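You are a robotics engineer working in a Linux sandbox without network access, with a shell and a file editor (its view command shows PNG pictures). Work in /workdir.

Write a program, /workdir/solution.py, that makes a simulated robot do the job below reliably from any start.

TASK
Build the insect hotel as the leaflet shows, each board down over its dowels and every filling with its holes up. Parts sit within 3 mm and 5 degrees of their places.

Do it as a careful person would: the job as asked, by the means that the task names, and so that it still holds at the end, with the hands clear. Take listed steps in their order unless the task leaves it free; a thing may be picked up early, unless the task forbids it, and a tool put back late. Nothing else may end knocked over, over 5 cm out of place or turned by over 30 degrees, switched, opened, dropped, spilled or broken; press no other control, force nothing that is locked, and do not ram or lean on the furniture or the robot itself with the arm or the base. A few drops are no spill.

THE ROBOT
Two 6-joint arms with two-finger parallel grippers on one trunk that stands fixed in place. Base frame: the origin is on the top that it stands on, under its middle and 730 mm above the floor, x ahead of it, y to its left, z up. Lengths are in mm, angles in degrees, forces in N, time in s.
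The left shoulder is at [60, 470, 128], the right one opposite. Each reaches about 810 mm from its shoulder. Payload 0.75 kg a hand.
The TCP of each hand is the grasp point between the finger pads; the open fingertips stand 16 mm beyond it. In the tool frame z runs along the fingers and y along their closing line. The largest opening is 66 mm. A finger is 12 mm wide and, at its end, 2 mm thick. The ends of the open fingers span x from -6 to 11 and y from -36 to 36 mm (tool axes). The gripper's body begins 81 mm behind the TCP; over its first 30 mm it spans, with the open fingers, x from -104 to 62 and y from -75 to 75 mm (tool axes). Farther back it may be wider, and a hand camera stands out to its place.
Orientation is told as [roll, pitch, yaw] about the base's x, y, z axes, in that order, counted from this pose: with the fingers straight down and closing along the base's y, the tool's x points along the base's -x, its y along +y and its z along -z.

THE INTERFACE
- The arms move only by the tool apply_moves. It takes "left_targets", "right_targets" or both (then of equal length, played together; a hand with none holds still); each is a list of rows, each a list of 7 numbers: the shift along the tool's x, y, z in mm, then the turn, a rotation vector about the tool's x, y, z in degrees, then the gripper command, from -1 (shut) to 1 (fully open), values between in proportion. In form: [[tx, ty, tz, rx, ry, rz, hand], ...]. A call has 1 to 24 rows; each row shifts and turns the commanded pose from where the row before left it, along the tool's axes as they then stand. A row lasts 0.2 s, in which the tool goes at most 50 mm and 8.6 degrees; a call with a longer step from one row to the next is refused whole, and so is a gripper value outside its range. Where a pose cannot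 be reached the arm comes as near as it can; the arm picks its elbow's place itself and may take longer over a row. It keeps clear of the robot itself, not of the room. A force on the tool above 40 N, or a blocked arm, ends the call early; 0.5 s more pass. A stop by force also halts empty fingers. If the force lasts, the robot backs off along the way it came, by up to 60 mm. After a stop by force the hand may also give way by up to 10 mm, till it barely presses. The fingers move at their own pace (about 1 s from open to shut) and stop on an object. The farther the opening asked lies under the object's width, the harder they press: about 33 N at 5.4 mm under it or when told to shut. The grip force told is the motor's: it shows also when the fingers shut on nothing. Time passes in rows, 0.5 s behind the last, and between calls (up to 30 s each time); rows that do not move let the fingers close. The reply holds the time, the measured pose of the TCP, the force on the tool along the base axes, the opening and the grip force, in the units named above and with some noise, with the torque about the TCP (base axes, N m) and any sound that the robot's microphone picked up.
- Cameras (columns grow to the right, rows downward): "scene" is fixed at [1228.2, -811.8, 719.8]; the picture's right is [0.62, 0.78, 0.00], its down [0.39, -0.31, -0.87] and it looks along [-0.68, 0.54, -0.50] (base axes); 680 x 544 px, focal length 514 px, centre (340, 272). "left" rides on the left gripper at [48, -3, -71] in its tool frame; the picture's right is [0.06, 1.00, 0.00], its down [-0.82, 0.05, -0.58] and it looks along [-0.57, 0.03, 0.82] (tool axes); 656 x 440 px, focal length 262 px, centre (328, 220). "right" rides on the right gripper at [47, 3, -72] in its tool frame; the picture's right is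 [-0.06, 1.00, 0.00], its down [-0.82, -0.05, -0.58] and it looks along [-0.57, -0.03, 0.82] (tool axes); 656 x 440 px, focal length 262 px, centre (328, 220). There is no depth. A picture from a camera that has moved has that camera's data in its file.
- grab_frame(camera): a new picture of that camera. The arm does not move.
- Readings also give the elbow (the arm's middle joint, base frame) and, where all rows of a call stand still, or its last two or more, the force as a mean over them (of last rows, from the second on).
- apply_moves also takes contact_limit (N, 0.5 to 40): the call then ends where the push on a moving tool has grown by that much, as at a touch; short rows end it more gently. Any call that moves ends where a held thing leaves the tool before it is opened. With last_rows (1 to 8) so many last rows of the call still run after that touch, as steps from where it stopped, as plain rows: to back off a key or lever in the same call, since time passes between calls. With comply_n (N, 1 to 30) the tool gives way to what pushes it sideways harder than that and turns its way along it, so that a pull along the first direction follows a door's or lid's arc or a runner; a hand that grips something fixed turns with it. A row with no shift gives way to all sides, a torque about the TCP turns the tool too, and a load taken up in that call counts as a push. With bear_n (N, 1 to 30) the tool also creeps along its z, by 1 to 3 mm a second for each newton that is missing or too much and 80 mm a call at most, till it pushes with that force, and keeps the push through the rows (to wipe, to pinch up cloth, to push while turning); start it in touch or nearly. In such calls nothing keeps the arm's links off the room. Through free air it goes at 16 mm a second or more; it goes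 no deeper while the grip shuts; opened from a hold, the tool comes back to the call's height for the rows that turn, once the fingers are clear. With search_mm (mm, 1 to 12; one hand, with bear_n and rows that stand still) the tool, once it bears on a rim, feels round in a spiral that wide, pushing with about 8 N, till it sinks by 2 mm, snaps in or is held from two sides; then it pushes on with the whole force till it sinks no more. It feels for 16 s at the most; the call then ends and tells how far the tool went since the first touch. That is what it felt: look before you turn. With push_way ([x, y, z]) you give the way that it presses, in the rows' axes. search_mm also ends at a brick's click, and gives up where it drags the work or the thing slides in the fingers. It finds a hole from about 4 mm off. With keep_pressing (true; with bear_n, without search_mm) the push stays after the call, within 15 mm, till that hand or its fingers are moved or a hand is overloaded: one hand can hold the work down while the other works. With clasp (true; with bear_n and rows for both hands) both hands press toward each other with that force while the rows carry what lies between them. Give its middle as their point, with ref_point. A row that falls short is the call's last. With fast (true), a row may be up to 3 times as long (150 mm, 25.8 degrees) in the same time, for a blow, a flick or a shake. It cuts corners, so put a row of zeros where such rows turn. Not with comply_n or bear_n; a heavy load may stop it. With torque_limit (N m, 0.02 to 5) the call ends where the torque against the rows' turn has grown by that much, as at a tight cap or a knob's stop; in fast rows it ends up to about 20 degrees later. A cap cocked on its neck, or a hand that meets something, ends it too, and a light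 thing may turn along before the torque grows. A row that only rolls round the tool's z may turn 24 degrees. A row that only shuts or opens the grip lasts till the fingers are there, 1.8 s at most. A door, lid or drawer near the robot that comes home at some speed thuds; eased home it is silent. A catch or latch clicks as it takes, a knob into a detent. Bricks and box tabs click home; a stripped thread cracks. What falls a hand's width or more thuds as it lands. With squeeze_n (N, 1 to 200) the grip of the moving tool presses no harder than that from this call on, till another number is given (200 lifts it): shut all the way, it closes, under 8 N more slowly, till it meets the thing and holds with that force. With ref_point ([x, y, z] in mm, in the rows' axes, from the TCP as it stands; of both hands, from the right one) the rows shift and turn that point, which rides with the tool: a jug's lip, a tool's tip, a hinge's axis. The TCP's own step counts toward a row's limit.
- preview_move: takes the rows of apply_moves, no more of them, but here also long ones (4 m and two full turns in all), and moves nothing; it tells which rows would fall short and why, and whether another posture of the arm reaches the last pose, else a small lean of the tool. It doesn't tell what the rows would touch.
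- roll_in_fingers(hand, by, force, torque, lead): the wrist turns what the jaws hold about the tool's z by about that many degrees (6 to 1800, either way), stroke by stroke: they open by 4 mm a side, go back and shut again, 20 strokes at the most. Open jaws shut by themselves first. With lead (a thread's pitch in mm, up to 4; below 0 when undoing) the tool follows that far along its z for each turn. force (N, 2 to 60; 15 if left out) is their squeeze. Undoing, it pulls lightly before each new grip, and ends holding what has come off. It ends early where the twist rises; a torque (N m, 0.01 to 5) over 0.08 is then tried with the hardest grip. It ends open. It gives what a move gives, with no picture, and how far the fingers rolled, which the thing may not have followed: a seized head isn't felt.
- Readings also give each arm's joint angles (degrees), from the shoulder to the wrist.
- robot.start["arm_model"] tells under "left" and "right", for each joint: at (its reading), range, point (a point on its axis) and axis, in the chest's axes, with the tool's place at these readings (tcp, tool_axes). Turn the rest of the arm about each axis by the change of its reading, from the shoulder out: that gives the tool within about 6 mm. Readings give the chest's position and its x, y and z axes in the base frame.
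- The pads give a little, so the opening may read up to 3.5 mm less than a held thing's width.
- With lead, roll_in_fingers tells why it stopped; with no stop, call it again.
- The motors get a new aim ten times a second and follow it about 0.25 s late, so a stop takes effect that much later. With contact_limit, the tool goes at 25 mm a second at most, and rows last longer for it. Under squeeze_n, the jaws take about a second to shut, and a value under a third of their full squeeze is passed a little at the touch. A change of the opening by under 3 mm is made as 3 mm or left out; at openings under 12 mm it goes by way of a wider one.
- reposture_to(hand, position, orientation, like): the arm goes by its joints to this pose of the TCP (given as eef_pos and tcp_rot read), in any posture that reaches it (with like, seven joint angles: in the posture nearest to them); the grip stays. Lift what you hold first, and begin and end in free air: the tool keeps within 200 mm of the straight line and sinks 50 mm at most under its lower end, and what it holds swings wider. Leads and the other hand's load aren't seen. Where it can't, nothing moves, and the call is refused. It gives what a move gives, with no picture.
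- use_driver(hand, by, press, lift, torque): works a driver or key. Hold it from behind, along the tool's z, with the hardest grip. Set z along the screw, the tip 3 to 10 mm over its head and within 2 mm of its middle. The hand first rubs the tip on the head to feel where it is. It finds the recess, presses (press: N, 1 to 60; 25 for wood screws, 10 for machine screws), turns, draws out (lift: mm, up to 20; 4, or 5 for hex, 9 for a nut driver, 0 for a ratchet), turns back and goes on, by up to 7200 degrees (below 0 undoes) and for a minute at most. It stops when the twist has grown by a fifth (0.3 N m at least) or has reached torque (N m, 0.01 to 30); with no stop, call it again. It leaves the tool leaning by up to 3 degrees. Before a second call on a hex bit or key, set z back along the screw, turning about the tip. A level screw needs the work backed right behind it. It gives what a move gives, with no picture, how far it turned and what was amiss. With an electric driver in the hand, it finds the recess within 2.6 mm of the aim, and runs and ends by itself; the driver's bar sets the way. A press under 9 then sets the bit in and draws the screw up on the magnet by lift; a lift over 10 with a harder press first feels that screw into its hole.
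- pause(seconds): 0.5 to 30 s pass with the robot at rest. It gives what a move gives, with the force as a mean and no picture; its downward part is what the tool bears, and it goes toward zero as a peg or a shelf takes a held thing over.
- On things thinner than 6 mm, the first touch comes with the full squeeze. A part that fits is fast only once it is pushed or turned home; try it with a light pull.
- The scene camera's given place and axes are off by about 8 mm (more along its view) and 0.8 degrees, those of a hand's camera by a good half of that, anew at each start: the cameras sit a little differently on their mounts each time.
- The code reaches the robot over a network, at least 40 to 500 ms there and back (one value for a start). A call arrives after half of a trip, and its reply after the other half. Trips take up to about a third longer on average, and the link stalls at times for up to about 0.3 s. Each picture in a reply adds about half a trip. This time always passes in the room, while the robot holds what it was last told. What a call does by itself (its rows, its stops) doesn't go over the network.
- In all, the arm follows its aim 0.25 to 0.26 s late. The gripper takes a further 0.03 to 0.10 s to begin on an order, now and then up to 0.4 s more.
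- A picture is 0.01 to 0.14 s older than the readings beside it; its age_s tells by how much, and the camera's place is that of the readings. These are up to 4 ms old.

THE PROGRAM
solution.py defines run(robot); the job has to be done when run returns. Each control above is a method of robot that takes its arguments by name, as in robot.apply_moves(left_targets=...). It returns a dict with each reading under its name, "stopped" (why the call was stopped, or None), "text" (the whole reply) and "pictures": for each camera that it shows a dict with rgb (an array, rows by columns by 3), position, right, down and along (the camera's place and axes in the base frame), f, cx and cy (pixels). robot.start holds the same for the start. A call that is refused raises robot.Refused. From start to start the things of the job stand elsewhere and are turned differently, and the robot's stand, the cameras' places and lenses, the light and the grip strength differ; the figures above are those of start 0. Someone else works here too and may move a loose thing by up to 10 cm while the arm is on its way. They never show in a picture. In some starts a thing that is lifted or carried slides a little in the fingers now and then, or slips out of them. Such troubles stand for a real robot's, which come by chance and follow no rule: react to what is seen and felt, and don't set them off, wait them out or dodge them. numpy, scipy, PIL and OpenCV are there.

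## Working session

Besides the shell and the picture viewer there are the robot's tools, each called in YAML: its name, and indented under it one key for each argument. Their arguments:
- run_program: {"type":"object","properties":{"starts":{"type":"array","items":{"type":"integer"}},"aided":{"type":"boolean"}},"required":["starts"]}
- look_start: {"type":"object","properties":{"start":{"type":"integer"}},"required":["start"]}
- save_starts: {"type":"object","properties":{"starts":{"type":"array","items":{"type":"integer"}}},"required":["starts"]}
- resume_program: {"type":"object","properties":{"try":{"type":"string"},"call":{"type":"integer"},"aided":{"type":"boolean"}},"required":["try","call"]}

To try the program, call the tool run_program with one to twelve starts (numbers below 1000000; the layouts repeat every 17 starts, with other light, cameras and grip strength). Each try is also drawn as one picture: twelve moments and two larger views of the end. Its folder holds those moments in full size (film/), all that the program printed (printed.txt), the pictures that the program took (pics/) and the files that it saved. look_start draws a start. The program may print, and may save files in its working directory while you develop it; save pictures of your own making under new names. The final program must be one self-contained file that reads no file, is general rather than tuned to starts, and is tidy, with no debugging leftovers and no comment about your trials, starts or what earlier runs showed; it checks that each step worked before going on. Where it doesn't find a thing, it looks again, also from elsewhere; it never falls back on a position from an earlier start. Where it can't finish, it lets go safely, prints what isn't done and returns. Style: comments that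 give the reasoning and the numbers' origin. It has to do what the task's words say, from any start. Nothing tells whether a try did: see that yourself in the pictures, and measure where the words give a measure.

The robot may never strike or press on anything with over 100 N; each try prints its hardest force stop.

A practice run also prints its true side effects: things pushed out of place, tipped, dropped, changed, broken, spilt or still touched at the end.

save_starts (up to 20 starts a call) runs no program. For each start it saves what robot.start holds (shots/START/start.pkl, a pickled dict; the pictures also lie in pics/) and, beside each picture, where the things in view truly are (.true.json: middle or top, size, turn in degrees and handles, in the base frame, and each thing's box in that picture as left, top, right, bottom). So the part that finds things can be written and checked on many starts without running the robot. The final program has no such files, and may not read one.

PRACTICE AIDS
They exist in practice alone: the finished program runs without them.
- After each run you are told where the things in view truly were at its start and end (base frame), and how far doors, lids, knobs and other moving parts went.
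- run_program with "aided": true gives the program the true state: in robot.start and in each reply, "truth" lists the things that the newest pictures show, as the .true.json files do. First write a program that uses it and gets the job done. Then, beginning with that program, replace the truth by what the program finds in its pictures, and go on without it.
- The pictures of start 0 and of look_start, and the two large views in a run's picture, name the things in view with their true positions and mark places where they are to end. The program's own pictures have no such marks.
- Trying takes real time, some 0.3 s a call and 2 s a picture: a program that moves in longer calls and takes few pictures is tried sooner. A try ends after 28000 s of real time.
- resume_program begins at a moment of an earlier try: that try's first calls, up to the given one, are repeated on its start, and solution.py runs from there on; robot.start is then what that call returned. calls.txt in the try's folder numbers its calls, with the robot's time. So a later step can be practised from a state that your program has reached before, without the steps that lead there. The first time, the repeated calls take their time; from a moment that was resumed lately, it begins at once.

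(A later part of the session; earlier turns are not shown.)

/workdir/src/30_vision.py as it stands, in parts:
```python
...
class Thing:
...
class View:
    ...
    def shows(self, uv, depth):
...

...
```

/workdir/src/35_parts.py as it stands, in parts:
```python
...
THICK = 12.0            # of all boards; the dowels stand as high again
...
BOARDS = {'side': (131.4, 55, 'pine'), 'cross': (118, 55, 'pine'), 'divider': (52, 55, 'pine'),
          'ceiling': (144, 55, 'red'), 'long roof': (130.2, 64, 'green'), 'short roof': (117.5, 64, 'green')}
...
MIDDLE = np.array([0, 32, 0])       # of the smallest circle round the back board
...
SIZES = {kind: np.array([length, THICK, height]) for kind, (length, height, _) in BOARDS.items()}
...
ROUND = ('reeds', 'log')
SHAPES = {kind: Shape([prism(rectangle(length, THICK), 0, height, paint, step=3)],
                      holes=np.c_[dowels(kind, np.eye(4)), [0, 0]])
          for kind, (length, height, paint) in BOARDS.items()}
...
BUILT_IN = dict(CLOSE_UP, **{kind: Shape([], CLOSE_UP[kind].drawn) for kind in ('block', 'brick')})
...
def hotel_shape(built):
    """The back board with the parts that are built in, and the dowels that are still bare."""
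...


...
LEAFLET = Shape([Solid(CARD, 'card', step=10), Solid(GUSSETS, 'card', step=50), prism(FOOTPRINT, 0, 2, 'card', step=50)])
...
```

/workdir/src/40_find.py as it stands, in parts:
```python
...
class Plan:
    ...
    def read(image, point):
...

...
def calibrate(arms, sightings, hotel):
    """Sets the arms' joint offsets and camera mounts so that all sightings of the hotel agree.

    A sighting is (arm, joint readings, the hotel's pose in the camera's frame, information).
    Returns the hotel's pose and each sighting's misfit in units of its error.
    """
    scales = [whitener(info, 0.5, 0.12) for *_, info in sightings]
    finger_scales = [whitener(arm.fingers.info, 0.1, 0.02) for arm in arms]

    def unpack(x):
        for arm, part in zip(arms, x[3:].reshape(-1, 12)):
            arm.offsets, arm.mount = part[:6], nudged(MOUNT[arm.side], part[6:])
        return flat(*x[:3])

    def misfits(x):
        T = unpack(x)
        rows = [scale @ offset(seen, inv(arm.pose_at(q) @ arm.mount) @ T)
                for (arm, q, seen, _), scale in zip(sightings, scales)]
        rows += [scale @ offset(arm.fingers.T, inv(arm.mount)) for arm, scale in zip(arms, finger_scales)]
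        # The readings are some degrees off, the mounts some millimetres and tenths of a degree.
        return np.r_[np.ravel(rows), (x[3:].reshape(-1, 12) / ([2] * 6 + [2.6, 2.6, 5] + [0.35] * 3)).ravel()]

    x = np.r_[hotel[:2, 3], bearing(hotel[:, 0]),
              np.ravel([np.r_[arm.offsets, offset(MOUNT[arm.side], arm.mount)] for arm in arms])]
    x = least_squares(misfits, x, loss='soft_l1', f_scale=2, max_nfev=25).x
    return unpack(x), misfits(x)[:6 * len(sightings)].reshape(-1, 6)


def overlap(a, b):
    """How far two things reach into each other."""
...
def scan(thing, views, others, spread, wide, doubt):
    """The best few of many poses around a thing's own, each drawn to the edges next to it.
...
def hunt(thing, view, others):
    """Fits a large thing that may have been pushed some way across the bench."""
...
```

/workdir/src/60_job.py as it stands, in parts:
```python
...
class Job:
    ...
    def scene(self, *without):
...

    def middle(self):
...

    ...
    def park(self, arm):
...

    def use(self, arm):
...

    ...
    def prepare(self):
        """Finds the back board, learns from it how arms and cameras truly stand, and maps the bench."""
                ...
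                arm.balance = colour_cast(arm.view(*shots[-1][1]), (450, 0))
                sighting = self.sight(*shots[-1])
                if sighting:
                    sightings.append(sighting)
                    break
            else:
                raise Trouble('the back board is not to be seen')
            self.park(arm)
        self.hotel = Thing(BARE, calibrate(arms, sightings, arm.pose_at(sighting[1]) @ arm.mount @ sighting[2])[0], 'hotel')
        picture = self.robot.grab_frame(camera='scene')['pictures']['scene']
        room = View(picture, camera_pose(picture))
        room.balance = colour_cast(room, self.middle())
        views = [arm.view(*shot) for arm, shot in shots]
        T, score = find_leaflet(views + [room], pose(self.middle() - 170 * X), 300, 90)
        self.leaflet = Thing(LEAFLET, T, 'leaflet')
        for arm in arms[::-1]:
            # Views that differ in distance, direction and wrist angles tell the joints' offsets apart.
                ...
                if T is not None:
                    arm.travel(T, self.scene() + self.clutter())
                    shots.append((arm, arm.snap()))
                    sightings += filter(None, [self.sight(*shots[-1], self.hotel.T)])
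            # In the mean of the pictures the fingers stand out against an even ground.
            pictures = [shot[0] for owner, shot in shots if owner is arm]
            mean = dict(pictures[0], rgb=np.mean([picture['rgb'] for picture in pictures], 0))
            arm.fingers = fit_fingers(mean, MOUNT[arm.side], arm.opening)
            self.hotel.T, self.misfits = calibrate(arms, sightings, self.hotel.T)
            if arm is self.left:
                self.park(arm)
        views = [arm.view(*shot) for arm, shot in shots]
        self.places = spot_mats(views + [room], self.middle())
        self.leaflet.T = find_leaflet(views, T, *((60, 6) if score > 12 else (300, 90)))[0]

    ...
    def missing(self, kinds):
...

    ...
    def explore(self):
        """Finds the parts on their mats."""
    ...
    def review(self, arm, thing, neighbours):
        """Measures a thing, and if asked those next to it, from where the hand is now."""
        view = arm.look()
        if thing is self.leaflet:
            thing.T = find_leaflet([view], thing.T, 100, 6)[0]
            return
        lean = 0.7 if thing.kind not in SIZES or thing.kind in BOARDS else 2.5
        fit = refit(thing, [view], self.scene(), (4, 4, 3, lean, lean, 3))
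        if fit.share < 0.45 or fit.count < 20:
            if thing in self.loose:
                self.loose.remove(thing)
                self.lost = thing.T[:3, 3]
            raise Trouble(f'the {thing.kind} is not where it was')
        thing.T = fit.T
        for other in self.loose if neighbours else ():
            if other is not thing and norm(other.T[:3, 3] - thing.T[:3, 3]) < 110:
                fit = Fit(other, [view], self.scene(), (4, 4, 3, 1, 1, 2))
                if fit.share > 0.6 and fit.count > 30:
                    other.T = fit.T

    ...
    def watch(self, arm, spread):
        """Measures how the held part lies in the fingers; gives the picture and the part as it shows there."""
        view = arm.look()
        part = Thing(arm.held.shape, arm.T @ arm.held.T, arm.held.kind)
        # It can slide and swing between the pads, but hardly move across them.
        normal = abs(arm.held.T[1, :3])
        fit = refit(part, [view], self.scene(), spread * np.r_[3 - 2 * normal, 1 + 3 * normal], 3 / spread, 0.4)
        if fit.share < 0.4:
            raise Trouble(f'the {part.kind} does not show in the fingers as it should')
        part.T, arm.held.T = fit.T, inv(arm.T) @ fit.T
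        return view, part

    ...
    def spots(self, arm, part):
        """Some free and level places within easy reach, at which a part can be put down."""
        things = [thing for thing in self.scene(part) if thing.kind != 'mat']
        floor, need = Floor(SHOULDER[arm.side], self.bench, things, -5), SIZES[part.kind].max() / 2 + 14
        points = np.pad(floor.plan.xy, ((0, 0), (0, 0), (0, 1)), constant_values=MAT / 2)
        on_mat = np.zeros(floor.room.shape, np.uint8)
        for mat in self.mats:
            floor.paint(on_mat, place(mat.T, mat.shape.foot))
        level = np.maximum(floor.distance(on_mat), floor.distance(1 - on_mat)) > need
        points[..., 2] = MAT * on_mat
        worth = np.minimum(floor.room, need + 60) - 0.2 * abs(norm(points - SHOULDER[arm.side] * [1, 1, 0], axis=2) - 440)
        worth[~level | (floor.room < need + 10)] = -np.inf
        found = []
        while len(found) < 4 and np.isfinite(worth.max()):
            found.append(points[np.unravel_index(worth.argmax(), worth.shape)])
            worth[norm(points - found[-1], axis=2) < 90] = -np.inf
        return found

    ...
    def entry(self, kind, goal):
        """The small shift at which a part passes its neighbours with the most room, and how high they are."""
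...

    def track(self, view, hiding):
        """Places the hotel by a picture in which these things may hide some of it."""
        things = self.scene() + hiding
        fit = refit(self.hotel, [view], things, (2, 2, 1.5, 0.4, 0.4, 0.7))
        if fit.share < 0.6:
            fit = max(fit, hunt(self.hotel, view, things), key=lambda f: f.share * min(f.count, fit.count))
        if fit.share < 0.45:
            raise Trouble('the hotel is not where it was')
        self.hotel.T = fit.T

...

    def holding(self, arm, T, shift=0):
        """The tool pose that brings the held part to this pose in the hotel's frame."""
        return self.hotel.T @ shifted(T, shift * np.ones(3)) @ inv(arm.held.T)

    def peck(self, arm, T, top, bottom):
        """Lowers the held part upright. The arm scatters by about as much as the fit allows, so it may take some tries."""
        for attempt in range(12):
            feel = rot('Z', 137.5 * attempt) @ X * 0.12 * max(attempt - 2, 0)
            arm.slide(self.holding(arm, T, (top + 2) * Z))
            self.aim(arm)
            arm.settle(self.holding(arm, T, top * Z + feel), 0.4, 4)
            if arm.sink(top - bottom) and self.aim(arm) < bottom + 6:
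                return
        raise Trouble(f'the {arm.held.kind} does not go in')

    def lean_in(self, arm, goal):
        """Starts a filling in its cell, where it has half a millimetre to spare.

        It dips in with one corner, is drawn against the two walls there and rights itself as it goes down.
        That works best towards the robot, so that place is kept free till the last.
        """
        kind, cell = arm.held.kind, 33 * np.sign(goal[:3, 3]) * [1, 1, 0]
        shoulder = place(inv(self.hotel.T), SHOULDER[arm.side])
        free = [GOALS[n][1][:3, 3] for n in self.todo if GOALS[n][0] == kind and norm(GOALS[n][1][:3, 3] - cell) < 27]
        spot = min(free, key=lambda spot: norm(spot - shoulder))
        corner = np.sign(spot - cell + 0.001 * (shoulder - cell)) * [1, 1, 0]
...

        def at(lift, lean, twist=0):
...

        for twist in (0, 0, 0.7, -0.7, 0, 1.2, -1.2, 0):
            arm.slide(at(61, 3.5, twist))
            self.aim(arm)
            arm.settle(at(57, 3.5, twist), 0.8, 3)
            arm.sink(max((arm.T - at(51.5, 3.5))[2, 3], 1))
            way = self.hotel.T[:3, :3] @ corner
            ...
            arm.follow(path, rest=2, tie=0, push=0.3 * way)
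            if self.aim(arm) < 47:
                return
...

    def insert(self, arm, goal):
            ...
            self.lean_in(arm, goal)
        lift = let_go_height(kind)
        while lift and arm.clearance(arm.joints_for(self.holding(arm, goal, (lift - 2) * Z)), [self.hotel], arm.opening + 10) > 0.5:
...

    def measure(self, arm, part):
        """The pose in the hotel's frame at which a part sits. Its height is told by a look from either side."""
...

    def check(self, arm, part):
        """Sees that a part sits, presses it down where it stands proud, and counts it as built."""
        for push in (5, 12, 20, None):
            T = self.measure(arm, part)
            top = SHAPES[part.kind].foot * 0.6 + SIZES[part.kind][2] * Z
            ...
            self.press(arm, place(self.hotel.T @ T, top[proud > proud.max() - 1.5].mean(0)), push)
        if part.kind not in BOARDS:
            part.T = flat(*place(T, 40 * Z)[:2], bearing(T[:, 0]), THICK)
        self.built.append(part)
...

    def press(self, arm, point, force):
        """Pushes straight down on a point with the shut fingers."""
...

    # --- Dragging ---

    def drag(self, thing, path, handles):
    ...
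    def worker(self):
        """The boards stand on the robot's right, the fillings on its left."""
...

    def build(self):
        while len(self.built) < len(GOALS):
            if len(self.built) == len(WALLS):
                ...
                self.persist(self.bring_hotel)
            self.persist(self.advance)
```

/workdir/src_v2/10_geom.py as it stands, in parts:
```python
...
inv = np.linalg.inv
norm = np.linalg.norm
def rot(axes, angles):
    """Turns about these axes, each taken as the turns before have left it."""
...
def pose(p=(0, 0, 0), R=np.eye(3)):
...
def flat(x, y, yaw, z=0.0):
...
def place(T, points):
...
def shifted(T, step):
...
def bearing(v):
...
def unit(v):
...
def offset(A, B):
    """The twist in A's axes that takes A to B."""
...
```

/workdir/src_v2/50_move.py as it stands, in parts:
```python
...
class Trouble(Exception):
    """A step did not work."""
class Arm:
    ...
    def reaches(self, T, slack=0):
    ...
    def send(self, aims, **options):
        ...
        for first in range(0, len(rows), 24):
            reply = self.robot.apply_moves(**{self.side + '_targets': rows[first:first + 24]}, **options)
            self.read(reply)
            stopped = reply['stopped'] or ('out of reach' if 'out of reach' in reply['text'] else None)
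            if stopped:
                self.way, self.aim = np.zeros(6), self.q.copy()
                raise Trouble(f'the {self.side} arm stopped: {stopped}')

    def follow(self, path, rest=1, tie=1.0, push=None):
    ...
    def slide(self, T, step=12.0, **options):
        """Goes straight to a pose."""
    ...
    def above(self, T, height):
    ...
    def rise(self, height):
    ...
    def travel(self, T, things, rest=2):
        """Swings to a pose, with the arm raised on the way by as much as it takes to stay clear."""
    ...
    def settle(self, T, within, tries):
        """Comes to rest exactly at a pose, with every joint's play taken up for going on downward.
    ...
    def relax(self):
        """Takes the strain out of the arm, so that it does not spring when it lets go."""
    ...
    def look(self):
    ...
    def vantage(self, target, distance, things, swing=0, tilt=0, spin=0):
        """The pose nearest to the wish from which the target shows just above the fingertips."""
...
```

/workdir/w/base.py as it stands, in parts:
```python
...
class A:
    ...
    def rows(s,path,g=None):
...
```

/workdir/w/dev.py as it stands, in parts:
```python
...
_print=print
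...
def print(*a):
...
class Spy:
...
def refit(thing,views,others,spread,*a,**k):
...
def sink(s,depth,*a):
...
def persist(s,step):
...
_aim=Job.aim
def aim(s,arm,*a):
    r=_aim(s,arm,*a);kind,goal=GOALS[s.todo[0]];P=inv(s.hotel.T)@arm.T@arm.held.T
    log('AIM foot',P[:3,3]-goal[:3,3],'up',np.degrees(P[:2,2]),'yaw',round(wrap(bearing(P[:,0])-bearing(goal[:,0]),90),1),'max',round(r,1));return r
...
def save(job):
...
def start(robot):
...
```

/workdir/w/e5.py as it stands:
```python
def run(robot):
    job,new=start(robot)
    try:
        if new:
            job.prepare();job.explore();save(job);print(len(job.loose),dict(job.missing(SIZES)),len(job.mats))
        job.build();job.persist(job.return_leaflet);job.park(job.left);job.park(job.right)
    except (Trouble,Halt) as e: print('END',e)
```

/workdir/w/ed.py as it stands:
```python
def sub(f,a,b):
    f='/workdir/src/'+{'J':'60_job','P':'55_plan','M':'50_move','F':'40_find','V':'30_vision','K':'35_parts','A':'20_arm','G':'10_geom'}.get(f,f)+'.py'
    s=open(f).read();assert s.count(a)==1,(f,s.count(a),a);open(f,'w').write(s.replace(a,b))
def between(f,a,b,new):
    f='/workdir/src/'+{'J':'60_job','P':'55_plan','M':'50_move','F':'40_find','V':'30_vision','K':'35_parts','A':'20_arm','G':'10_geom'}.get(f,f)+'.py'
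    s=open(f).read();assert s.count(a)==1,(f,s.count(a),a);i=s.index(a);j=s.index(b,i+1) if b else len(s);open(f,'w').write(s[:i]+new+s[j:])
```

View /workdir/w/v.png

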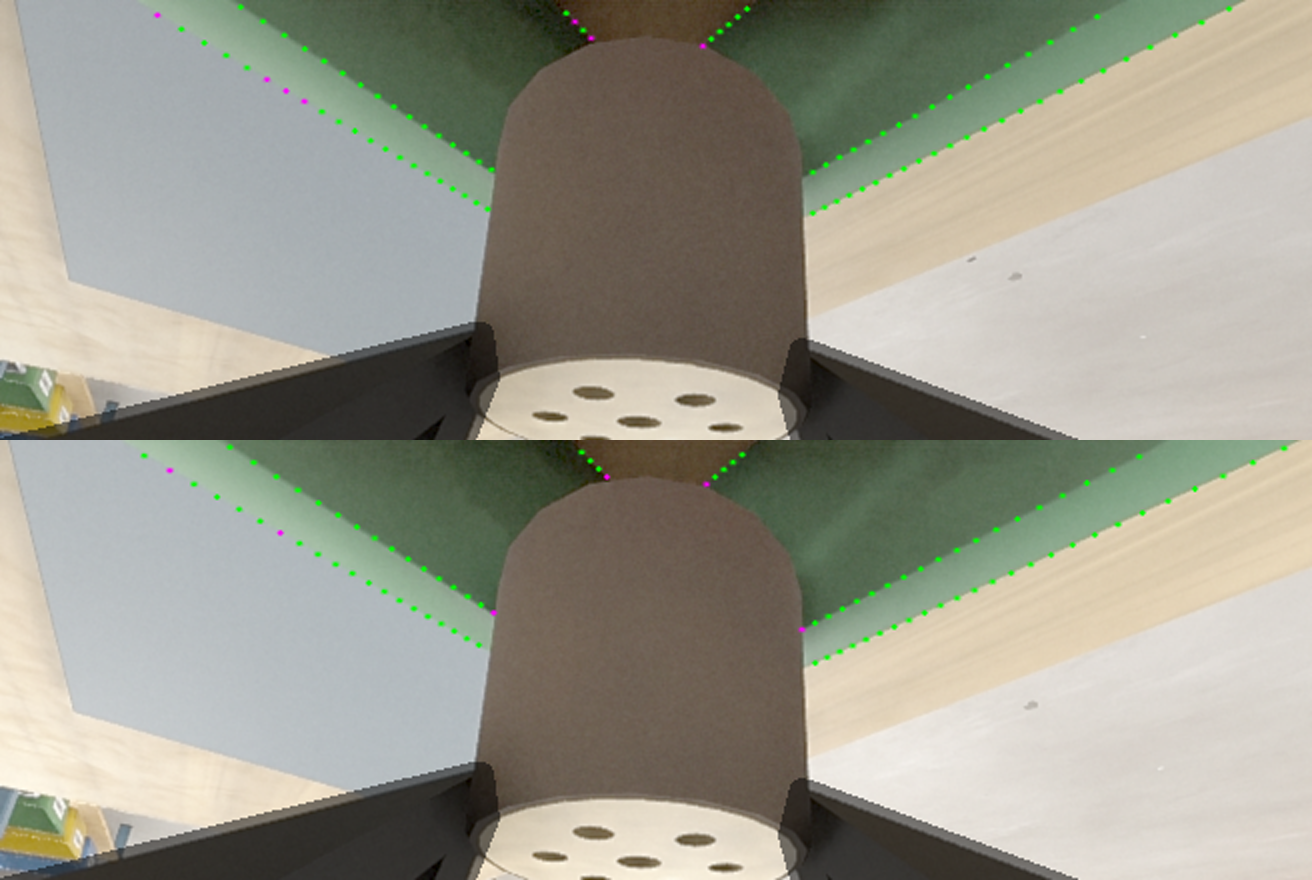

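```bash
cd /workdir; cat > /tmp/e.py <<'E'
exec(open('/workdir/w/ed.py').read())
# review
sub('J','''        fit = refit(thing, [view], self.scene(), (4, 4, 3, lean, lean, 3))
        if fit.share < 0.45 or fit.count < 20:
''','''        fit = refit(thing, [view], self.scene(), (4, 4, 3, lean, lean, 3), 2, 0.4 * (thing in self.loose))
        mistaken = any(overlap(Thing(thing.shape, fit.T), other) > 4.5 for other in self.loose if other is not thing)
        if fit.share < 0.45 or fit.count < 20 or mistaken:
''')
sub('J','''        if fit.share < 0.4:
            raise Trouble(f'the {part.kind} does not show''','''        if fit.share < 0.4 and fit.count > 25:
            raise Trouble(f'the {part.kind} does not show''')
sub('J','''        worth[~level''','''        # Pine shows better against a mat than against the bench.
        worth += 50 * on_mat
        worth[~level''')
between('J','    def track(','    def holding(','''    def track(self, view, hiding, anew=True):
        """Places the hotel by a picture in which these things may hide some of it.

        While the arm keeps its posture, the hotel can only slide; that helps where little of it shows.
        """
        things = self.scene() + hiding
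        fit = refit(self.hotel, [view], things, (2, 2, 1.5, 0.4, 0.4, 0.7) if anew else (1.5, 1.5, 0.12, 0.06, 0.06, 0.6))
        if fit.share < 0.6:
            other = hunt(self.hotel, view, things)
            if other.share * min(other.count, fit.count) > (fit.share + 0.08) * fit.count:
                fit = other
        if fit.share < 0.3:
            raise Trouble('the hotel is not where it was')
        self.hotel.T = fit.T

    def aim(self, arm, touched=False, anew=False):
        """Measures the held part and the hotel in one picture; gives the height of the part's foot over the floor."""
        view, part = self.watch(arm, 1 if touched or anew else 0.2)
        self.track(view, [part], anew)
        return place(inv(self.hotel.T) @ part.T, part.shape.foot)[:, 2].max() - THICK

''')
between('J','    def peck(','    def lean_in(','''    def peck(self, arm, T, top, bottom, tries):
        """Lowers the held part upright. The arm scatters by about as much as the fit allows, so it may take some tries."""
        for attempt in range(tries):
            feel = rot('Z', 137.5 * attempt) @ X * 0.15 * max(attempt - 2, 0)
            arm.slide(self.holding(arm, T, (top + 2) * Z))
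            self.aim(arm, touched=attempt > 0)
            arm.settle(self.holding(arm, T, top * Z + feel), 0.4, 4)
            if arm.sink(top - bottom) and self.aim(arm, touched=True) < bottom + 6:
                return True
        return False

''')
sub('J','''        for twist in (0, 0, 0.7, -0.7, 0, 1.2, -1.2, 0):
            arm.slide(at(61, 3.5, twist))
            self.aim(arm)
''','''        for attempt, twist in enumerate((0, 0, 0.8, -0.8, 0)):
            arm.slide(at(61, 3.5, twist))
            self.aim(arm, touched=attempt > 0)
''')
between('J','''            if self.aim(arm) < 47:''','''        lift = let_go_height''','''            if self.aim(arm, touched=True) < 47:
                return True
            arm.relax()
        return False

    def start_in(self, arm, goal):
        """Lowers the held part past its neighbours' rims, and a board then over its dowels; tells whether it went."""
        kind, hover = arm.held.kind, arm.above(self.holding(arm, goal, 64 * Z), 22)
        # From a little further back the camera sees much more of the hotel.
        back = shifted(hover, -45 * unit(hover[:3, 0] * [-1, -1, 0]))
        arm.travel(back if arm.reaches(back) else hover, self.scene())
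        self.aim(arm, anew=True)
        arm.slide(arm.above(self.holding(arm, goal, 64 * Z), 10), 20, rest=0)
        if kind not in BOARDS and kind != 'log':
            return self.lean_in(arm, goal)
        aside, rim = self.entry(kind, goal)
        return ((not rim or self.peck(arm, shifted(goal, aside), rim + 3, 42, 5))
                and (kind == 'log' or self.peck(arm, goal, THICK + 3, 3, 7)))

    def insert(self, arm, goal):
        """Puts the held part into the hotel. What won't go in is lifted out and measured afresh."""
        kind = arm.held.kind
        for _ in range(2):
            if self.start_in(arm, goal):
                break
            arm.rise(max(85 - (arm.T @ arm.held.T)[2, 3], 1))
        else:
            raise Trouble(f'the {kind} does not go in')
''')
between('J','    def measure(self','    def check(','''    def look_into(self, arm, point, distance, hiding):
        """Two views of a point of the hotel, from either side so that heights tell; they are posed in its frame."""
        views = []
        for swing in (55, -55):
            others = [Thing(part.shape, self.hotel.T @ part.T) for part in hiding]
            T = arm.vantage(place(self.hotel.T, point), distance, self.scene() + others, swing, 18)
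            if T is not None:
                arm.travel(T, self.scene() + others)
                views.append(arm.look())
                self.track(views[-1], others)
                views[-1].T = inv(self.hotel.T) @ views[-1].T
        return views

    def measure(self, part, views):
        """Fits a part that is in the hotel; gives the fit, how far the part stands proud, and where it does."""
        rest = Thing(hotel_shape([other for other in self.built if other is not part]), np.eye(4))
        fit = refit(Thing(BUILT_IN[part.kind], part.T, part.kind), views, [rest], (1.5, 1.5, 5, 1, 1, 1.5), 2,
                    0.4 * (part.kind in ROUND))
        top = place(fit.T, SHAPES[part.kind].foot * 0.6 + SIZES[part.kind][2] * Z)
        proud = top[:, 2] - THICK - SIZES[part.kind][2]
        return fit, proud.max(), place(self.hotel.T, top[proud > proud.max() - 1.5].mean(0))

''')
between('J','''            T = self.measure(arm, part)''','''        if part.kind not in BOARDS:
            part.T''','''            fit, proud, point = self.measure(part, self.look_into(arm, place(part.T, 50 * Z), 170, [part]))
            print('RESULT', part.kind, offset(part.T, fit.T), proud, fit.share)
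            if fit.share < 0.45:
                self.lost = self.middle()
                raise Trouble(f'the {part.kind} is not in its place')
            if proud < 2:
                break
            if push is None or norm((fit.T - part.T)[:2, 3]) > 6:
                self.loose.append(Thing(part.shape, self.hotel.T @ fit.T, part.kind))
                raise Trouble(f'the {part.kind} does not sit')
            self.press(arm, point, push)
''')
sub('J','part.T = flat(*place(T, 40 * Z)[:2], bearing(T[:, 0]), THICK)','part.T = flat(*place(fit.T, 40 * Z)[:2], bearing(fit.T[:, 0]), THICK)')
sub('J','''    # --- Dragging ---
''','''    def inspect(self):
        """Looks the finished hotel over and presses down what has come up; tells whether all sits."""
        self.use(self.worker())
        views = self.look_into(self.arm, MIDDLE + 50 * Z, 200, [])
        for part in self.built:
            fit, proud, point = self.measure(part, views)
            print('RESULT', 'final', part.kind, offset(part.T, fit.T), proud, fit.share)
            if fit.share > 0.6 and proud > 2.5:
                self.press(self.arm, point, 12)
                return False
        return True

    # --- Dragging ---
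''')
sub('J','''    def build(self):
''','''    def build(self):
''')
sub('J','''            self.persist(self.advance)
''','''            self.persist(self.advance)
        self.persist(self.inspect)

    def finish(self):
        """Frees the hands, puts the leaflet back and parks the arms; gives what could not be done."""
        faults = []
        steps = [self.recover] * bool(self.arm.held or self.arm.gap == 0) + [lambda: self.persist(self.return_leaflet)]
        for step in steps + [lambda: self.park(self.left), lambda: self.park(self.right)]:
            try:
                step()
            except Trouble as error:
                faults.append(error)
        return faults
''')
sub('M','''            reply = self.robot.apply_moves(**{self.side + '_targets': rows[first:first + 24]}, **options)
            self.read(reply)
            stopped = reply['stopped'] or ('out of reach' if 'out of reach' in reply['text'] else None)
''','''            try:
                reply = self.robot.apply_moves(**{self.side + '_targets': rows[first:first + 24]}, **options)
                self.read(reply)
                stopped = reply['stopped'] or ('out of reach' if 'out of reach' in reply['text'] else None)
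            except self.robot.Refused as refusal:
                stopped = f'refused: {refusal}'
''')
sub('J','self.hotel.T, self.misfits = calibrate(arms, sightings, self.hotel.T)','self.hotel.T = calibrate(arms, sightings, self.hotel.T)')
sub('J','arm.mount @ sighting[2])[0], ','arm.mount @ sighting[2]), ')
sub('F','''    Returns the hotel's pose and each sighting's misfit in units of its error.''','''    Returns the hotel's pose.''')
sub('F','''    x = least_squares(misfits, x, loss='soft_l1', f_scale=2, max_nfev=25).x
    return unpack(x), misfits(x)[:6 * len(sightings)].reshape(-1, 6)''','''    return unpack(least_squares(misfits, x, loss='soft_l1', f_scale=2, max_nfev=25).x)''')
E
python3 /tmp/e.py
python3 - <<'E'
s=open('/workdir/w/dev.py').read()
s=s.replace("def aim(s,arm,*a):\n    r=_aim(s,arm,*a)","def aim(s,arm,*a,**k):\n    r=_aim(s,arm,*a,**k)")
open('/workdir/w/dev.py','w').write(s)
open('/workdir/w/e5.py','w').write('''def run(robot):
    job,new=start(robot);t0=time.process_time()
    try:
        if new:
            job.prepare();job.explore();save(job);_print('found',len(job.loose),dict(job.missing(SIZES)),len(job.mats))
        else:
            job.leaflet.shape=LEAFLET
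        job.build()
    except Trouble as e: _print('FAILED',e)
    except Halt: _print('HALT',len(job.built));return
    try: _print('END',len(job.built),job.finish(),'calls',Spy.n,'cpu',round(time.process_time()-t0))
    except Halt: _print('HALT in finish')
''')
E
grep -n "\.score\|misfits" w/*.py | head; cat w/m1.py | head -70
```

```text
w/e1.py:5:        print(job.misfits.std(0),[(a.offsets,offset(MOUNT[a.side],a.mount),round(a.fingers.share,2)) for a in(job.right,job.left)],place(job.hotel.T,[0,44.8,0]),job.leaflet.T[:3,3],[(t.kind,np.round(t.score,2)) for t in job.loose])
w/g2.py:11:        print(f.kind,round(f.score,2),f.T[:3,3],offset(T0,f.T),ft.count,round(ft.share,2),min([(np.array(x['centre'][:2])-f.T[:2,3]).round(1).tolist() for x in tr if f.kind in x['name']],key=norm))
w/lib.py:44:        print(f"  {t.kind:10s}",c.round(),'tilt',round(np.degrees(np.arccos(t.T[2,2]))),np.round(t.score,2),(m['name'],d.round().tolist(),m['tilt']) if norm(d)<30 else '-')
w/t8.py:12:    print(s,miss,bad,'hot',(place(job.hotel.T,[0,44.8,12])-L[0]['centre']).round()[:2],'mis',job.misfits.std().round(1),len(job.sightings),[round(min(t.score[1] for t in job.loose),2)],[np.ptp(m.shape.foot,axis=0)[:2].round().tolist() for m in job.mats])
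w/t9.py:8:    print(a,len(vs),round(time.time()-t0,1),{k:c[k]-n for k,n in W.items() if c[k]!=n},[(t.kind,int(np.degrees(np.arccos(t.T[2,2])))) for t in F if t.T[2,2]<.99],min(round(t.score[1],2) for t in F))
# offline planning mock
exec(open('/workdir/w/lib.py').read())
def fresh(s):
    job=layout(s);job.arm=job.right;job.lost=job.leaflet_home=None;job.failures=0;job.todo=list(range(18));job.leaflet.shape=LEAFLET;job.leaflet.T=flat(*job.leaflet.T[:2,3],bearing(job.leaflet.T[:,0]));job.hotel.shape=BARE
    V=runviews(rundir(s),job);job.mats=[find_mat([V[n] for n in V if job.n[k]<n<=job.n[k+1]],job.places[k],(RACK,TRAY)[k]) for k in (0,1)]
    job.loose=[t for t in job.loose if t.kind not in BOARDS or t.T[2,2]>.9]
    for t in job.loose:
        t.shape=SHAPES[t.kind]
        if t.T[2,2]<-.9: t.T=t.T@pose(50*Z,rot('X',180))
    if job.missing(['cross']):
        roof=[t for t in job.loose if t.kind=='short roof'][0];job.loose.append(Thing(SHAPES['cross'],shifted(roof.T,42*roof.T[:3,1]*np.sign(roof.T[0,1])),'cross'))
    if job.missing(['side']):
        roof=[t for t in job.loose if t.kind=='long roof'][0];job.loose.append(Thing(SHAPES['side'],shifted(roof.T,-42*roof.T[:3,1]*np.sign(roof.T[0,1])),'side'))
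    job.places.append(job.middle());job.measure_bench()
    return job
class Stop(Exception): pass
def mock(s):
    job=fresh(s);out=[];extra=[];t0=time.time();im0=job.hotel.T.copy(),job.leaflet.T.copy();loose0=[Thing(t.shape,t.T,t.kind) for t in job.loose]
    def seize(arm,thing,grip,width):
        import inspect;L=inspect.currentframe().f_back.f_locals;path=L['path'][:L['length']];thing.T=path[-1]
        out.append(f"<{thing.kind[0].upper()}{arm.side[0]} {L['length']}/{len(L['path'])} t{np.degrees(np.arccos(-grip[2,2])):.0f} w{width:.0f}>")
        extra.append((place(thing.T,np.pad(BASE_OUTLINE if thing is job.hotel else FOOTPRINT,((0,0),(0,1)))),(255,0,0) if len(job.built)<9 else (0,140,0)));raise Stop(L['length']==len(L['path']))
    job.seize=seize;drag=job.drag
    def d(*a):
        try: drag(*a)
        except Stop as e: return e.args[0]
    job.drag=d
    def take(arm,part,g,k):
        job.loose.remove(part);job.p=part;G=GRIPS[part.kind];out.append(f"{part.kind[:2]}{np.degrees(np.arccos(-(part.T@G.T[g])[2,2])):.0f}"+(f"/{SKEWS[k]}" if k else ''))
    def insert(arm,goal): job.p.T=goal;job.built.append(job.p);job.todo.pop(0);job.hotel.shape=hotel_shape(job.built)
    def set_down(arm,T): job.p.T=T;job.loose.append(job.p);out[-1]+='~'
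    def find(kind): job.p=Thing(SHAPES[kind],None,kind);insert(None,GOALS[job.todo[0]][1]);out.append('(none)');raise Stop()
    job.take,job.insert,job.set_down,job.find=take,insert,set_down,find
    stage=-1
    try:
      for _ in range(40):
        n=len(job.built)
        if n==len(GOALS): break
        try:
            if n in (0,1,9) and stage<n:
                stage=n
                while n==9 and not job.clear_leaflet(): pass
                while not job.bring_hotel(): pass
            job.advance()
        except Stop: pass
        except Trouble as e:
            out.append('!!'+str(e));k=GOALS[n][0];job.p=[t for t in job.loose if t.kind==k][0];job.loose.remove(job.p);insert(None,GOALS[n][1])
      while not job.return_leaflet(): pass
    except Trouble as e: out.append('!!'+str(e))
    print(s,round(time.time()-t0),' '.join(out),flush=True)
    job.hotel.T,job.leaflet.T=im0;job.hotel.shape=BARE;job.loose=loose0
    cv2.imwrite(f'/tmp/m{s}.png',topdown(job,extra+[(job.bench[[0,1,3,2]],(200,0,200))])[...,::-1])
if __name__=='__main__':
    for s in map(int,sys.argv[1:]): mock(s)
```

```bash
cd /workdir; grep -n "def start_in\|def inspect\|def finish\|def look_into\|def scan\|def credit" src/*.py
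export OMP_NUM_THREADS=1 OPENBLAS_NUM_THREADS=1; cat w/mall.sh; timeout 500 bash w/mall.sh 2>&1 | cut -c1-260
```

```text
src/30_vision.py:225:def credit(score):
src/40_find.py:301:def scan(thing, views, others, spread, wide, doubt):
src/60_job.py:360:    def start_in(self, arm, goal):
src/60_job.py:398:    def look_into(self, arm, point, distance, hiding):
src/60_job.py:452:    def inspect(self):
src/60_job.py:703:    def finish(self):
export OMP_NUM_THREADS=1 OPENBLAS_NUM_THREADS=1; cd /workdir; (python3 w/m1.py 0 1 2 3 4 6 7 8 > /tmp/a.txt 2>&1 & python3 w/m1.py 9 10 11 12 13 14 15 16 > /tmp/b.txt 2>&1; wait); cat /tmp/a.txt /tmp/b.txt
0 13 <Hl 8/8 t20 w32> si45 <Hr 9/25 t45 w12> <Hr 2/17 t30 w12> <Hl 16/16 t25 w56> si30 cr21 cr31/5 di20 di26 <Hl 14/14 t25 w12> ce20 lo6 sh21 <Hl 5/5 t40 w12> bl24 bl20 br25 br20~ br20~ br25 re21 re20 re20 re20 lo19
1 8 <Hr 7/7 t15 w32> si20 si20 cr20 cr20/5 di20 di20 ce20 lo21 sh21 <Hr 8/8 t0 w12> bl24 bl20 br34 br34 re24 re21 re43 re20~ re20 lo33
2 8 si20 <Hl 12/12 t5 w12> si21 cr20 cr20 di21 di20 ce20 lo20 sh5 <Ll 31/31 t41 w3> bl21 bl38/15 br21 br36 re20 re30 re35 re44/5 lo25 <Ll 31/31 t41 w3>
3 8 <Hr 7/7 t5 w32> si20 si20 cr30 cr10/5 di20 di21 ce20 lo20 sh20 <Hr 7/7 t0 w12> bl44 bl20 br40 br40 re30 re30 re41 re41~ re20 lo29
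4 8 si20 <Hl 11/13 t5 w12> <Hl 4/4 t20 w12> si20 cr21 cr21 di21 di21 ce21 lo21 sh5 <Ll 23/23 t52 w3> bl25 bl44 br21 br45/5 re20 re20 re20 re46 lo41 <Ll 24/24 t52 w3>
6 8 si25 <Hr 9/14 t15 w12> <Hr 6/6 t45 w12> si30 cr20 cr25/15 di20 di30/5 ce20 lo20 <Hr 10/10 t35 w12> sh26/10 <Ll 3/3 t30 w3> <Hr 6/6 t35 w12> bl40 bl47/-15~ bl20 br25 br20 re40 re42 re39~ re35 (none) lo21 <Ll 3/3 t30 w3>
7 8 <Hr 7/7 t10 w32> si21 si20 cr20 cr20 di21 di21 ce20 lo6 sh21 <Ll 35/35 t41 w3> bl36 bl37 br26 br20 re40 re35 re30 re29 lo35 <Ll 35/35 t41 w3>
8 7 si20 <Hr 8/8 t45 w12> si31 cr21 cr20 di21 di21 ce21 lo21 sh20 <Ll 27/27 t41 w3> <Hr 4/4 t0 w12> bl31 bl20 br21 br41~ br20 re19 re19 re25 re41~ re20 lo20 <Ll 26/26 t41 w3>
9 9 <Hl 7/7 t40 w32> si20 si35 cr35 cr15/21 di31 di31/5 ce21 lo11 sh20/10 <Ll 4/4 t52 w3> <Hr 7/7 t10 w12> bl30 bl40 br29 br17 re20 re20 re19 re20/5~ re20 lo24 <Ll 4/4 t52 w3>
10 9 <Hr 9/9 t35 w32> si6 <Hr 3/10 t5 w12> <Hl 8/8 t40 w28> si35 cr21 cr15/21~ cr35/-10 di20 di26/5 <Hr 10/13 t35 w12> ce21 lo20 <Hr 3/3 t45 w12> sh30/10 <Hr 8/8 t40 w12> bl45 bl25 br45 br56 re34 re30 re24 re43 lo39
11 8 <Hr 7/7 t10 w32> si20 si46 cr19 cr20 di21 di20 ce21 lo6 sh20 <Ll 29/29 t41 w3> <Hr 11/11 t15 w12> bl21 bl31 br26 br41 re25 re26 re20 re50/-10~ re20 lo20 <Ll 29/29 t41 w3>
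12 8 si20 <Hr 5/15 t45 w12> <Hr 11/11 t30 w32> si30 cr20 cr20/15 di20 di35 ce20 lo20 <Hr 13/13 t45 w12> sh30/5 <Ll 3/3 t30 w3> <Hr 9/9 t45 w12> bl39 bl20 br35 br45/5 re25 re23 re46 re43 lo29 <Ll 3/3 t30 w3>
13 8 <Hr 8/8 t15 w32> si20 si20 cr21 cr20 di21 di20 ce20 lo5 sh20 <Ll 31/31 t41 w3> bl36 bl30 br20 br45 re35 re34 re45 re41~ re25 lo20 <Ll 32/32 t41 w3>
14 10 <Hr 18/18 t50 w46> si20 si31 cr20 cr10/10 di20 di20 ce21 lo16 <Hr 11/11 t45 w12> sh30 <Hl 7/7 t30 w12> bl29 bl20 br39 br15/5 re31 re20 re24 re20 lo19
15 10 <Hr 16/16 t30 w56> si19 si20 cr20 cr15/5 di20 di20 ce20 lo15 <Hr 11/11 t35 w12> sh30 <Hl 9/9 t40 w12> bl20 bl19 br30 br50~ br25 re18 re21 re19 re47/-21 lo19
16 9 <Hr 4/4 t5 w32> si20 si30 cr30 cr20 di25 di21 ce20 lo15 sh20 <Hr 6/6 t10 w12> bl45 bl31/-5 br39 br33 re30 re29 re46/-21 re23/-15~ re20 lo25
```

```bash
cd /workdir; cat w/t9.py; export OMP_NUM_THREADS=1 OPENBLAS_NUM_THREADS=1; (python3 w/t9.py 0r 1r 2r 3r 4r 6r 7r 8r 9r 10r 11r 12r 13r 14r 15r 16r > /tmp/a.txt 2>&1 & python3 w/t9.py 0f 1f 2f 3f 4f 6f 7f 8f 9f 10f 11f 12f 13f 14f 15f 16f > /tmp/b.txt 2>&1; wait); cat /tmp/a.txt /tmp/b.txt | cut -c1-150
```

```text
exec(open('/workdir/w/lib.py').read())
from collections import Counter
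ims=[]
for a in sys.argv[1:]:
    s,k=int(a[:-1]),'rf'.index(a[-1]);job=layout(s);V=runviews(rundir(s),job);vs=[V[n] for n in V if job.n[k]<n<=job.n[k+1]][:int(os.environ.get('N',4))]
    t0=time.time();mat=find_mat(vs,job.places[k],(RACK,TRAY)[k]);W=(BW,FW)[k]
    F=survey(vs,W,[job.hotel,job.leaflet,POST,mat],mat.T[:3,3],260);c=Counter(t.kind for t in F)
    print(a,len(vs),round(time.time()-t0,1),{k:c[k]-n for k,n in W.items() if c[k]!=n},[(t.kind,int(np.degrees(np.arccos(t.T[2,2])))) for t in F if t.T[2,2]<.99],min(round(t.score[1],2) for t in F))
    if os.environ.get('TELL'): tell(F,s)
    ims+=[overlay(v,F+[mat])[:300,100:556] for v in vs[:4]]
if len(ims)<=16: show.tile(ims,4,0.85)
0r 4 12.3 {'divider': -2} [] 0.67
1r 4 9.9 {} [] 0.71
2r 4 8.3 {} [] 0.88
3r 4 9.4 {} [] 0.74
4r 4 13.3 {'side': -1, 'cross': 1} [] 0.72
6r 4 11.5 {} [] 0.66
7r 4 9.5 {} [] 0.79
8r 4 9.4 {} [] 0.8
9r 4 10.1 {} [] 0.65
10r 4 8.6 {} [] 0.65
11r 4 9.1 {} [] 0.82
12r 4 9.7 {} [] 0.79
13r 4 12.4 {'side': -1} [] 0.82
14r 4 8.7 {} [] 0.81
15r 4 9.0 {} [] 0.81
16r 4 10.6 {} [] 0.73
0f 4 7.6 {'reeds': -1} [('brick', 89)] 0.74
1f 4 5.9 {} [('block', 99), ('reeds', 90), ('reeds', 88)] 0.61
2f 4 5.6 {} [('block', 10), ('reeds', 88)] 0.63
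3f 4 5.7 {} [('reeds', 90), ('reeds', 13)] 0.63
4f 4 5.2 {} [] 0.76
6f 4 6.4 {'reeds': -1} [('reeds', 93), ('block', 12)] 0.72
7f 4 4.3 {} [('block', 11)] 0.84
8f 4 6.5 {} [('reeds', 90)] 0.69
9f 4 4.2 {} [('brick', 14), ('reeds', 90)] 0.74
10f 4 5.3 {} [('brick', 12), ('reeds', 92)] 0.83
11f 4 5.5 {} [('brick', 15), ('reeds', 89)] 0.8
12f 4 5.9 {'reeds': -1} [] 0.81
13f 4 6.5 {'reeds': -1} [('block', 11), ('reeds', 90), ('reeds', 90)] 0.68
14f 4 5.1 {} [('block', 11), ('brick', 106)] 0.72
15f 4 6.7 {} [('brick', 16), ('brick', 89), ('reeds', 90)] 0.64
16f 4 4.8 {} [('block', 14), ('reeds', 90), ('reeds', 90)] 0.72
```

```bash
cd /workdir; sed "s#exec(open('/workdir/w/lib.py').read())#exec(open('/workdir/w/lib.py').read().replace('/workdir/src/','/workdir/src_v2/').replace(';ok=ok>.8',''))#" w/t9.py > /tmp/t9old.py; export OMP_NUM_THREADS=1 OPENBLAS_NUM_THREADS=1; (python3 /tmp/t9old.py 0r 4r 13r 0f 1f 6f 12f 13f 14f 15f > /tmp/a.txt 2>&1 & N=6 python3 w/t9.py 0r 4r 13r 0f 1f 6f 12f 13f 14f > /tmp/b.txt 2>&1; wait); cat /tmp/a.txt /tmp/b.txt | cut -c1-150; TELL=1 python3 w/t9.py 4r 1f 14f
```

```text
0r 4 10.7 {'divider': -1} [] 0.67
4r 4 12.4 {'side': -1, 'cross': 1} [] 0.77
13r 4 12.1 {'side': -1} [] 0.82
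0f 4 6.7 {'reeds': -1} [('brick', 89)] 0.72
1f 4 5.8 {} [('block', 11), ('reeds', 90), ('reeds', 86)] 0.61
6f 4 5.6 {'reeds': -1} [('reeds', 91), ('block', 12)] 0.72
12f 4 6.4 {'brick': 1, 'reeds': -1} [('brick', 16)] 0.65
13f 4 6.0 {'reeds': -1} [('block', 11), ('reeds', 89), ('reeds', 90)] 0.7
14f 4 5.3 {} [('block', 11), ('brick', 20)] 0.74
15f 4 5.8 {} [('brick', 16), ('brick', 89), ('reeds', 90)] 0.64
0r 6 17.2 {'divider': -1} [] 0.75
4r 5 10.5 {} [] 0.76
13r 5 12.8 {} [] 0.86
0f 6 7.5 {} [('brick', 90)] 0.72
1f 4 5.5 {} [('block', 99), ('reeds', 90), ('reeds', 88)] 0.61
6f 6 7.7 {'reeds': -1} [('reeds', 90), ('block', 12)] 0.7
12f 5 5.7 {'reeds': -2} [('reeds', 90)] 0.7
13f 6 6.4 {} [('reeds', 90), ('block', 11), ('reeds', 90)] 0.64
14f 4 4.5 {} [('block', 11), ('brick', 106)] 0.72
4r 4 13.5 {'side': -1, 'cross': 1} [] 0.72
  side       [ 181. -264.   42.] tilt 0 [  0.56   0.93 413.   353.  ] ('hotel side board', [2.0, 2.0, 5.0], 0)
  cross      [ 126. -202.   40.] tilt 1 [  0.55   0.97 443.   419.  ] ('hotel cross board', [4.0, 3.0, 3.0], 0)
  short roof [ 211. -295.   45.] tilt 3 [  0.5    0.72 344.   152.  ] ('short roof board', [3.0, 2.0, 4.0], 0)
  long roof  [  97. -171.   41.] tilt 1 [  0.46   0.77 381.   207.  ] ('long roof board', [4.0, 3.0, 0.0], 0)
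  ceiling    [ 154. -232.   41.] tilt 1 [  0.45   0.95 495.   445.  ] ('hotel ceiling board', [3.0, 3.0, 4.0], 0)
  divider    [ 216. -109.   42.] tilt 1 [  0.37   0.88 379.   285.  ] ('hotel divider', [3.0, 0.0, 5.0], 0)
  cross      [  74. -137.   39.] tilt 1 [  0.35   0.89 293.   231.  ] ('hotel side board', [9.0, 7.0, 2.0], 0)
  cross      [ 238. -324.   39.] tilt 1 [  0.35   0.95 354.   322.  ] ('hotel cross board', [1.0, 3.0, 2.0], 0)
  divider    [ 290. -187.   41.] tilt 1 [  0.34   0.89 358.   282.  ] ('hotel divider', [2.0, 2.0, 4.0], 0)
1f 4 5.5 {} [('block', 99), ('reeds', 90), ('reeds', 88)] 0.61
  log        [437. 220.  28.] tilt 1 [  0.55   0.92 226.   232.  ] -
  brick      [617. 270.  32.] tilt 1 [  0.54   0.79 353.   527.  ] ('clay nest brick', [-6.0, 6.0, -2.0], 0)
  block      [535.  79.  26.] tilt 99 [  0.48   0.86 388.   276.  ] ('drilled nest block', [-3.0, 4.0, -5.0], 11)
  brick      [640. 354.  33.] tilt 1 [  0.41   0.93 231.   417.  ] ('clay nest brick', [-6.0, 7.0, -1.0], 0)
  reeds      [346. 264.  11.] tilt 91 [  0.36   0.82 115.    73.  ] ('reed bundle', [-6.0, 3.0, -2.0], 90)
  reeds      [542. 165.  31.] tilt 1 [  0.33   0.92 208.   176.  ] ('reed bundle', [-4.0, 5.0, -3.0], 0)
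  block      [536. 337.  32.] tilt 1 [  0.28   0.93 365.   601.  ] ('drilled nest block', [-6.0, 6.0, -2.0], 0)
  reeds      [392. 387.  11.] tilt 88 [ 0.24  0.61 98.   22.  ] -
  reeds      [337. 197.  20.] tilt 2 [  0.2    0.79 104.    60.  ] -
14f 4 4.6 {} [('block', 11), ('brick', 106)] 0.72
  log        [528. 321.  30.] tilt 3 [  0.69   0.91 250.   246.  ] -
  brick      [436. 350.  33.] tilt 2 [  0.57   0.8  217.   371.  ] ('clay nest brick', [7.0, -3.0, -1.0], 0)
  block      [687. 332.  25.] tilt 11 [  0.49   0.95 445.   681.  ] ('drilled nest block', [11.0, -6.0, -5.0], 11)
  block      [529. 409.  31.] tilt 0 [  0.45   0.96 360.   648.  ] ('drilled nest block', [9.0, -4.0, -3.0], 0)
  reeds      [683. 249.  24.] tilt 0 [  0.41   0.94 108.    94.  ] ('reed bundle', [8.0, -7.0, -1.0], 0)
  reeds      [602. 428.  32.] tilt 3 [  0.29   0.78 161.    89.  ] -
  reeds      [463. 448.  31.] tilt 2 [  0.29   0.85 106.    74.  ] ('reed bundle', [9.0, -3.0, -3.0], 0)
  brick      [660. 459.  27.] tilt 107 [  0.28   0.72 281.   123.  ] ('clay nest brick', [11.0, -5.0, -5.0], 20)
  reeds      [352. 372.  22.] tilt 4 [ 0.27  0.75 75.   37.  ] -
```

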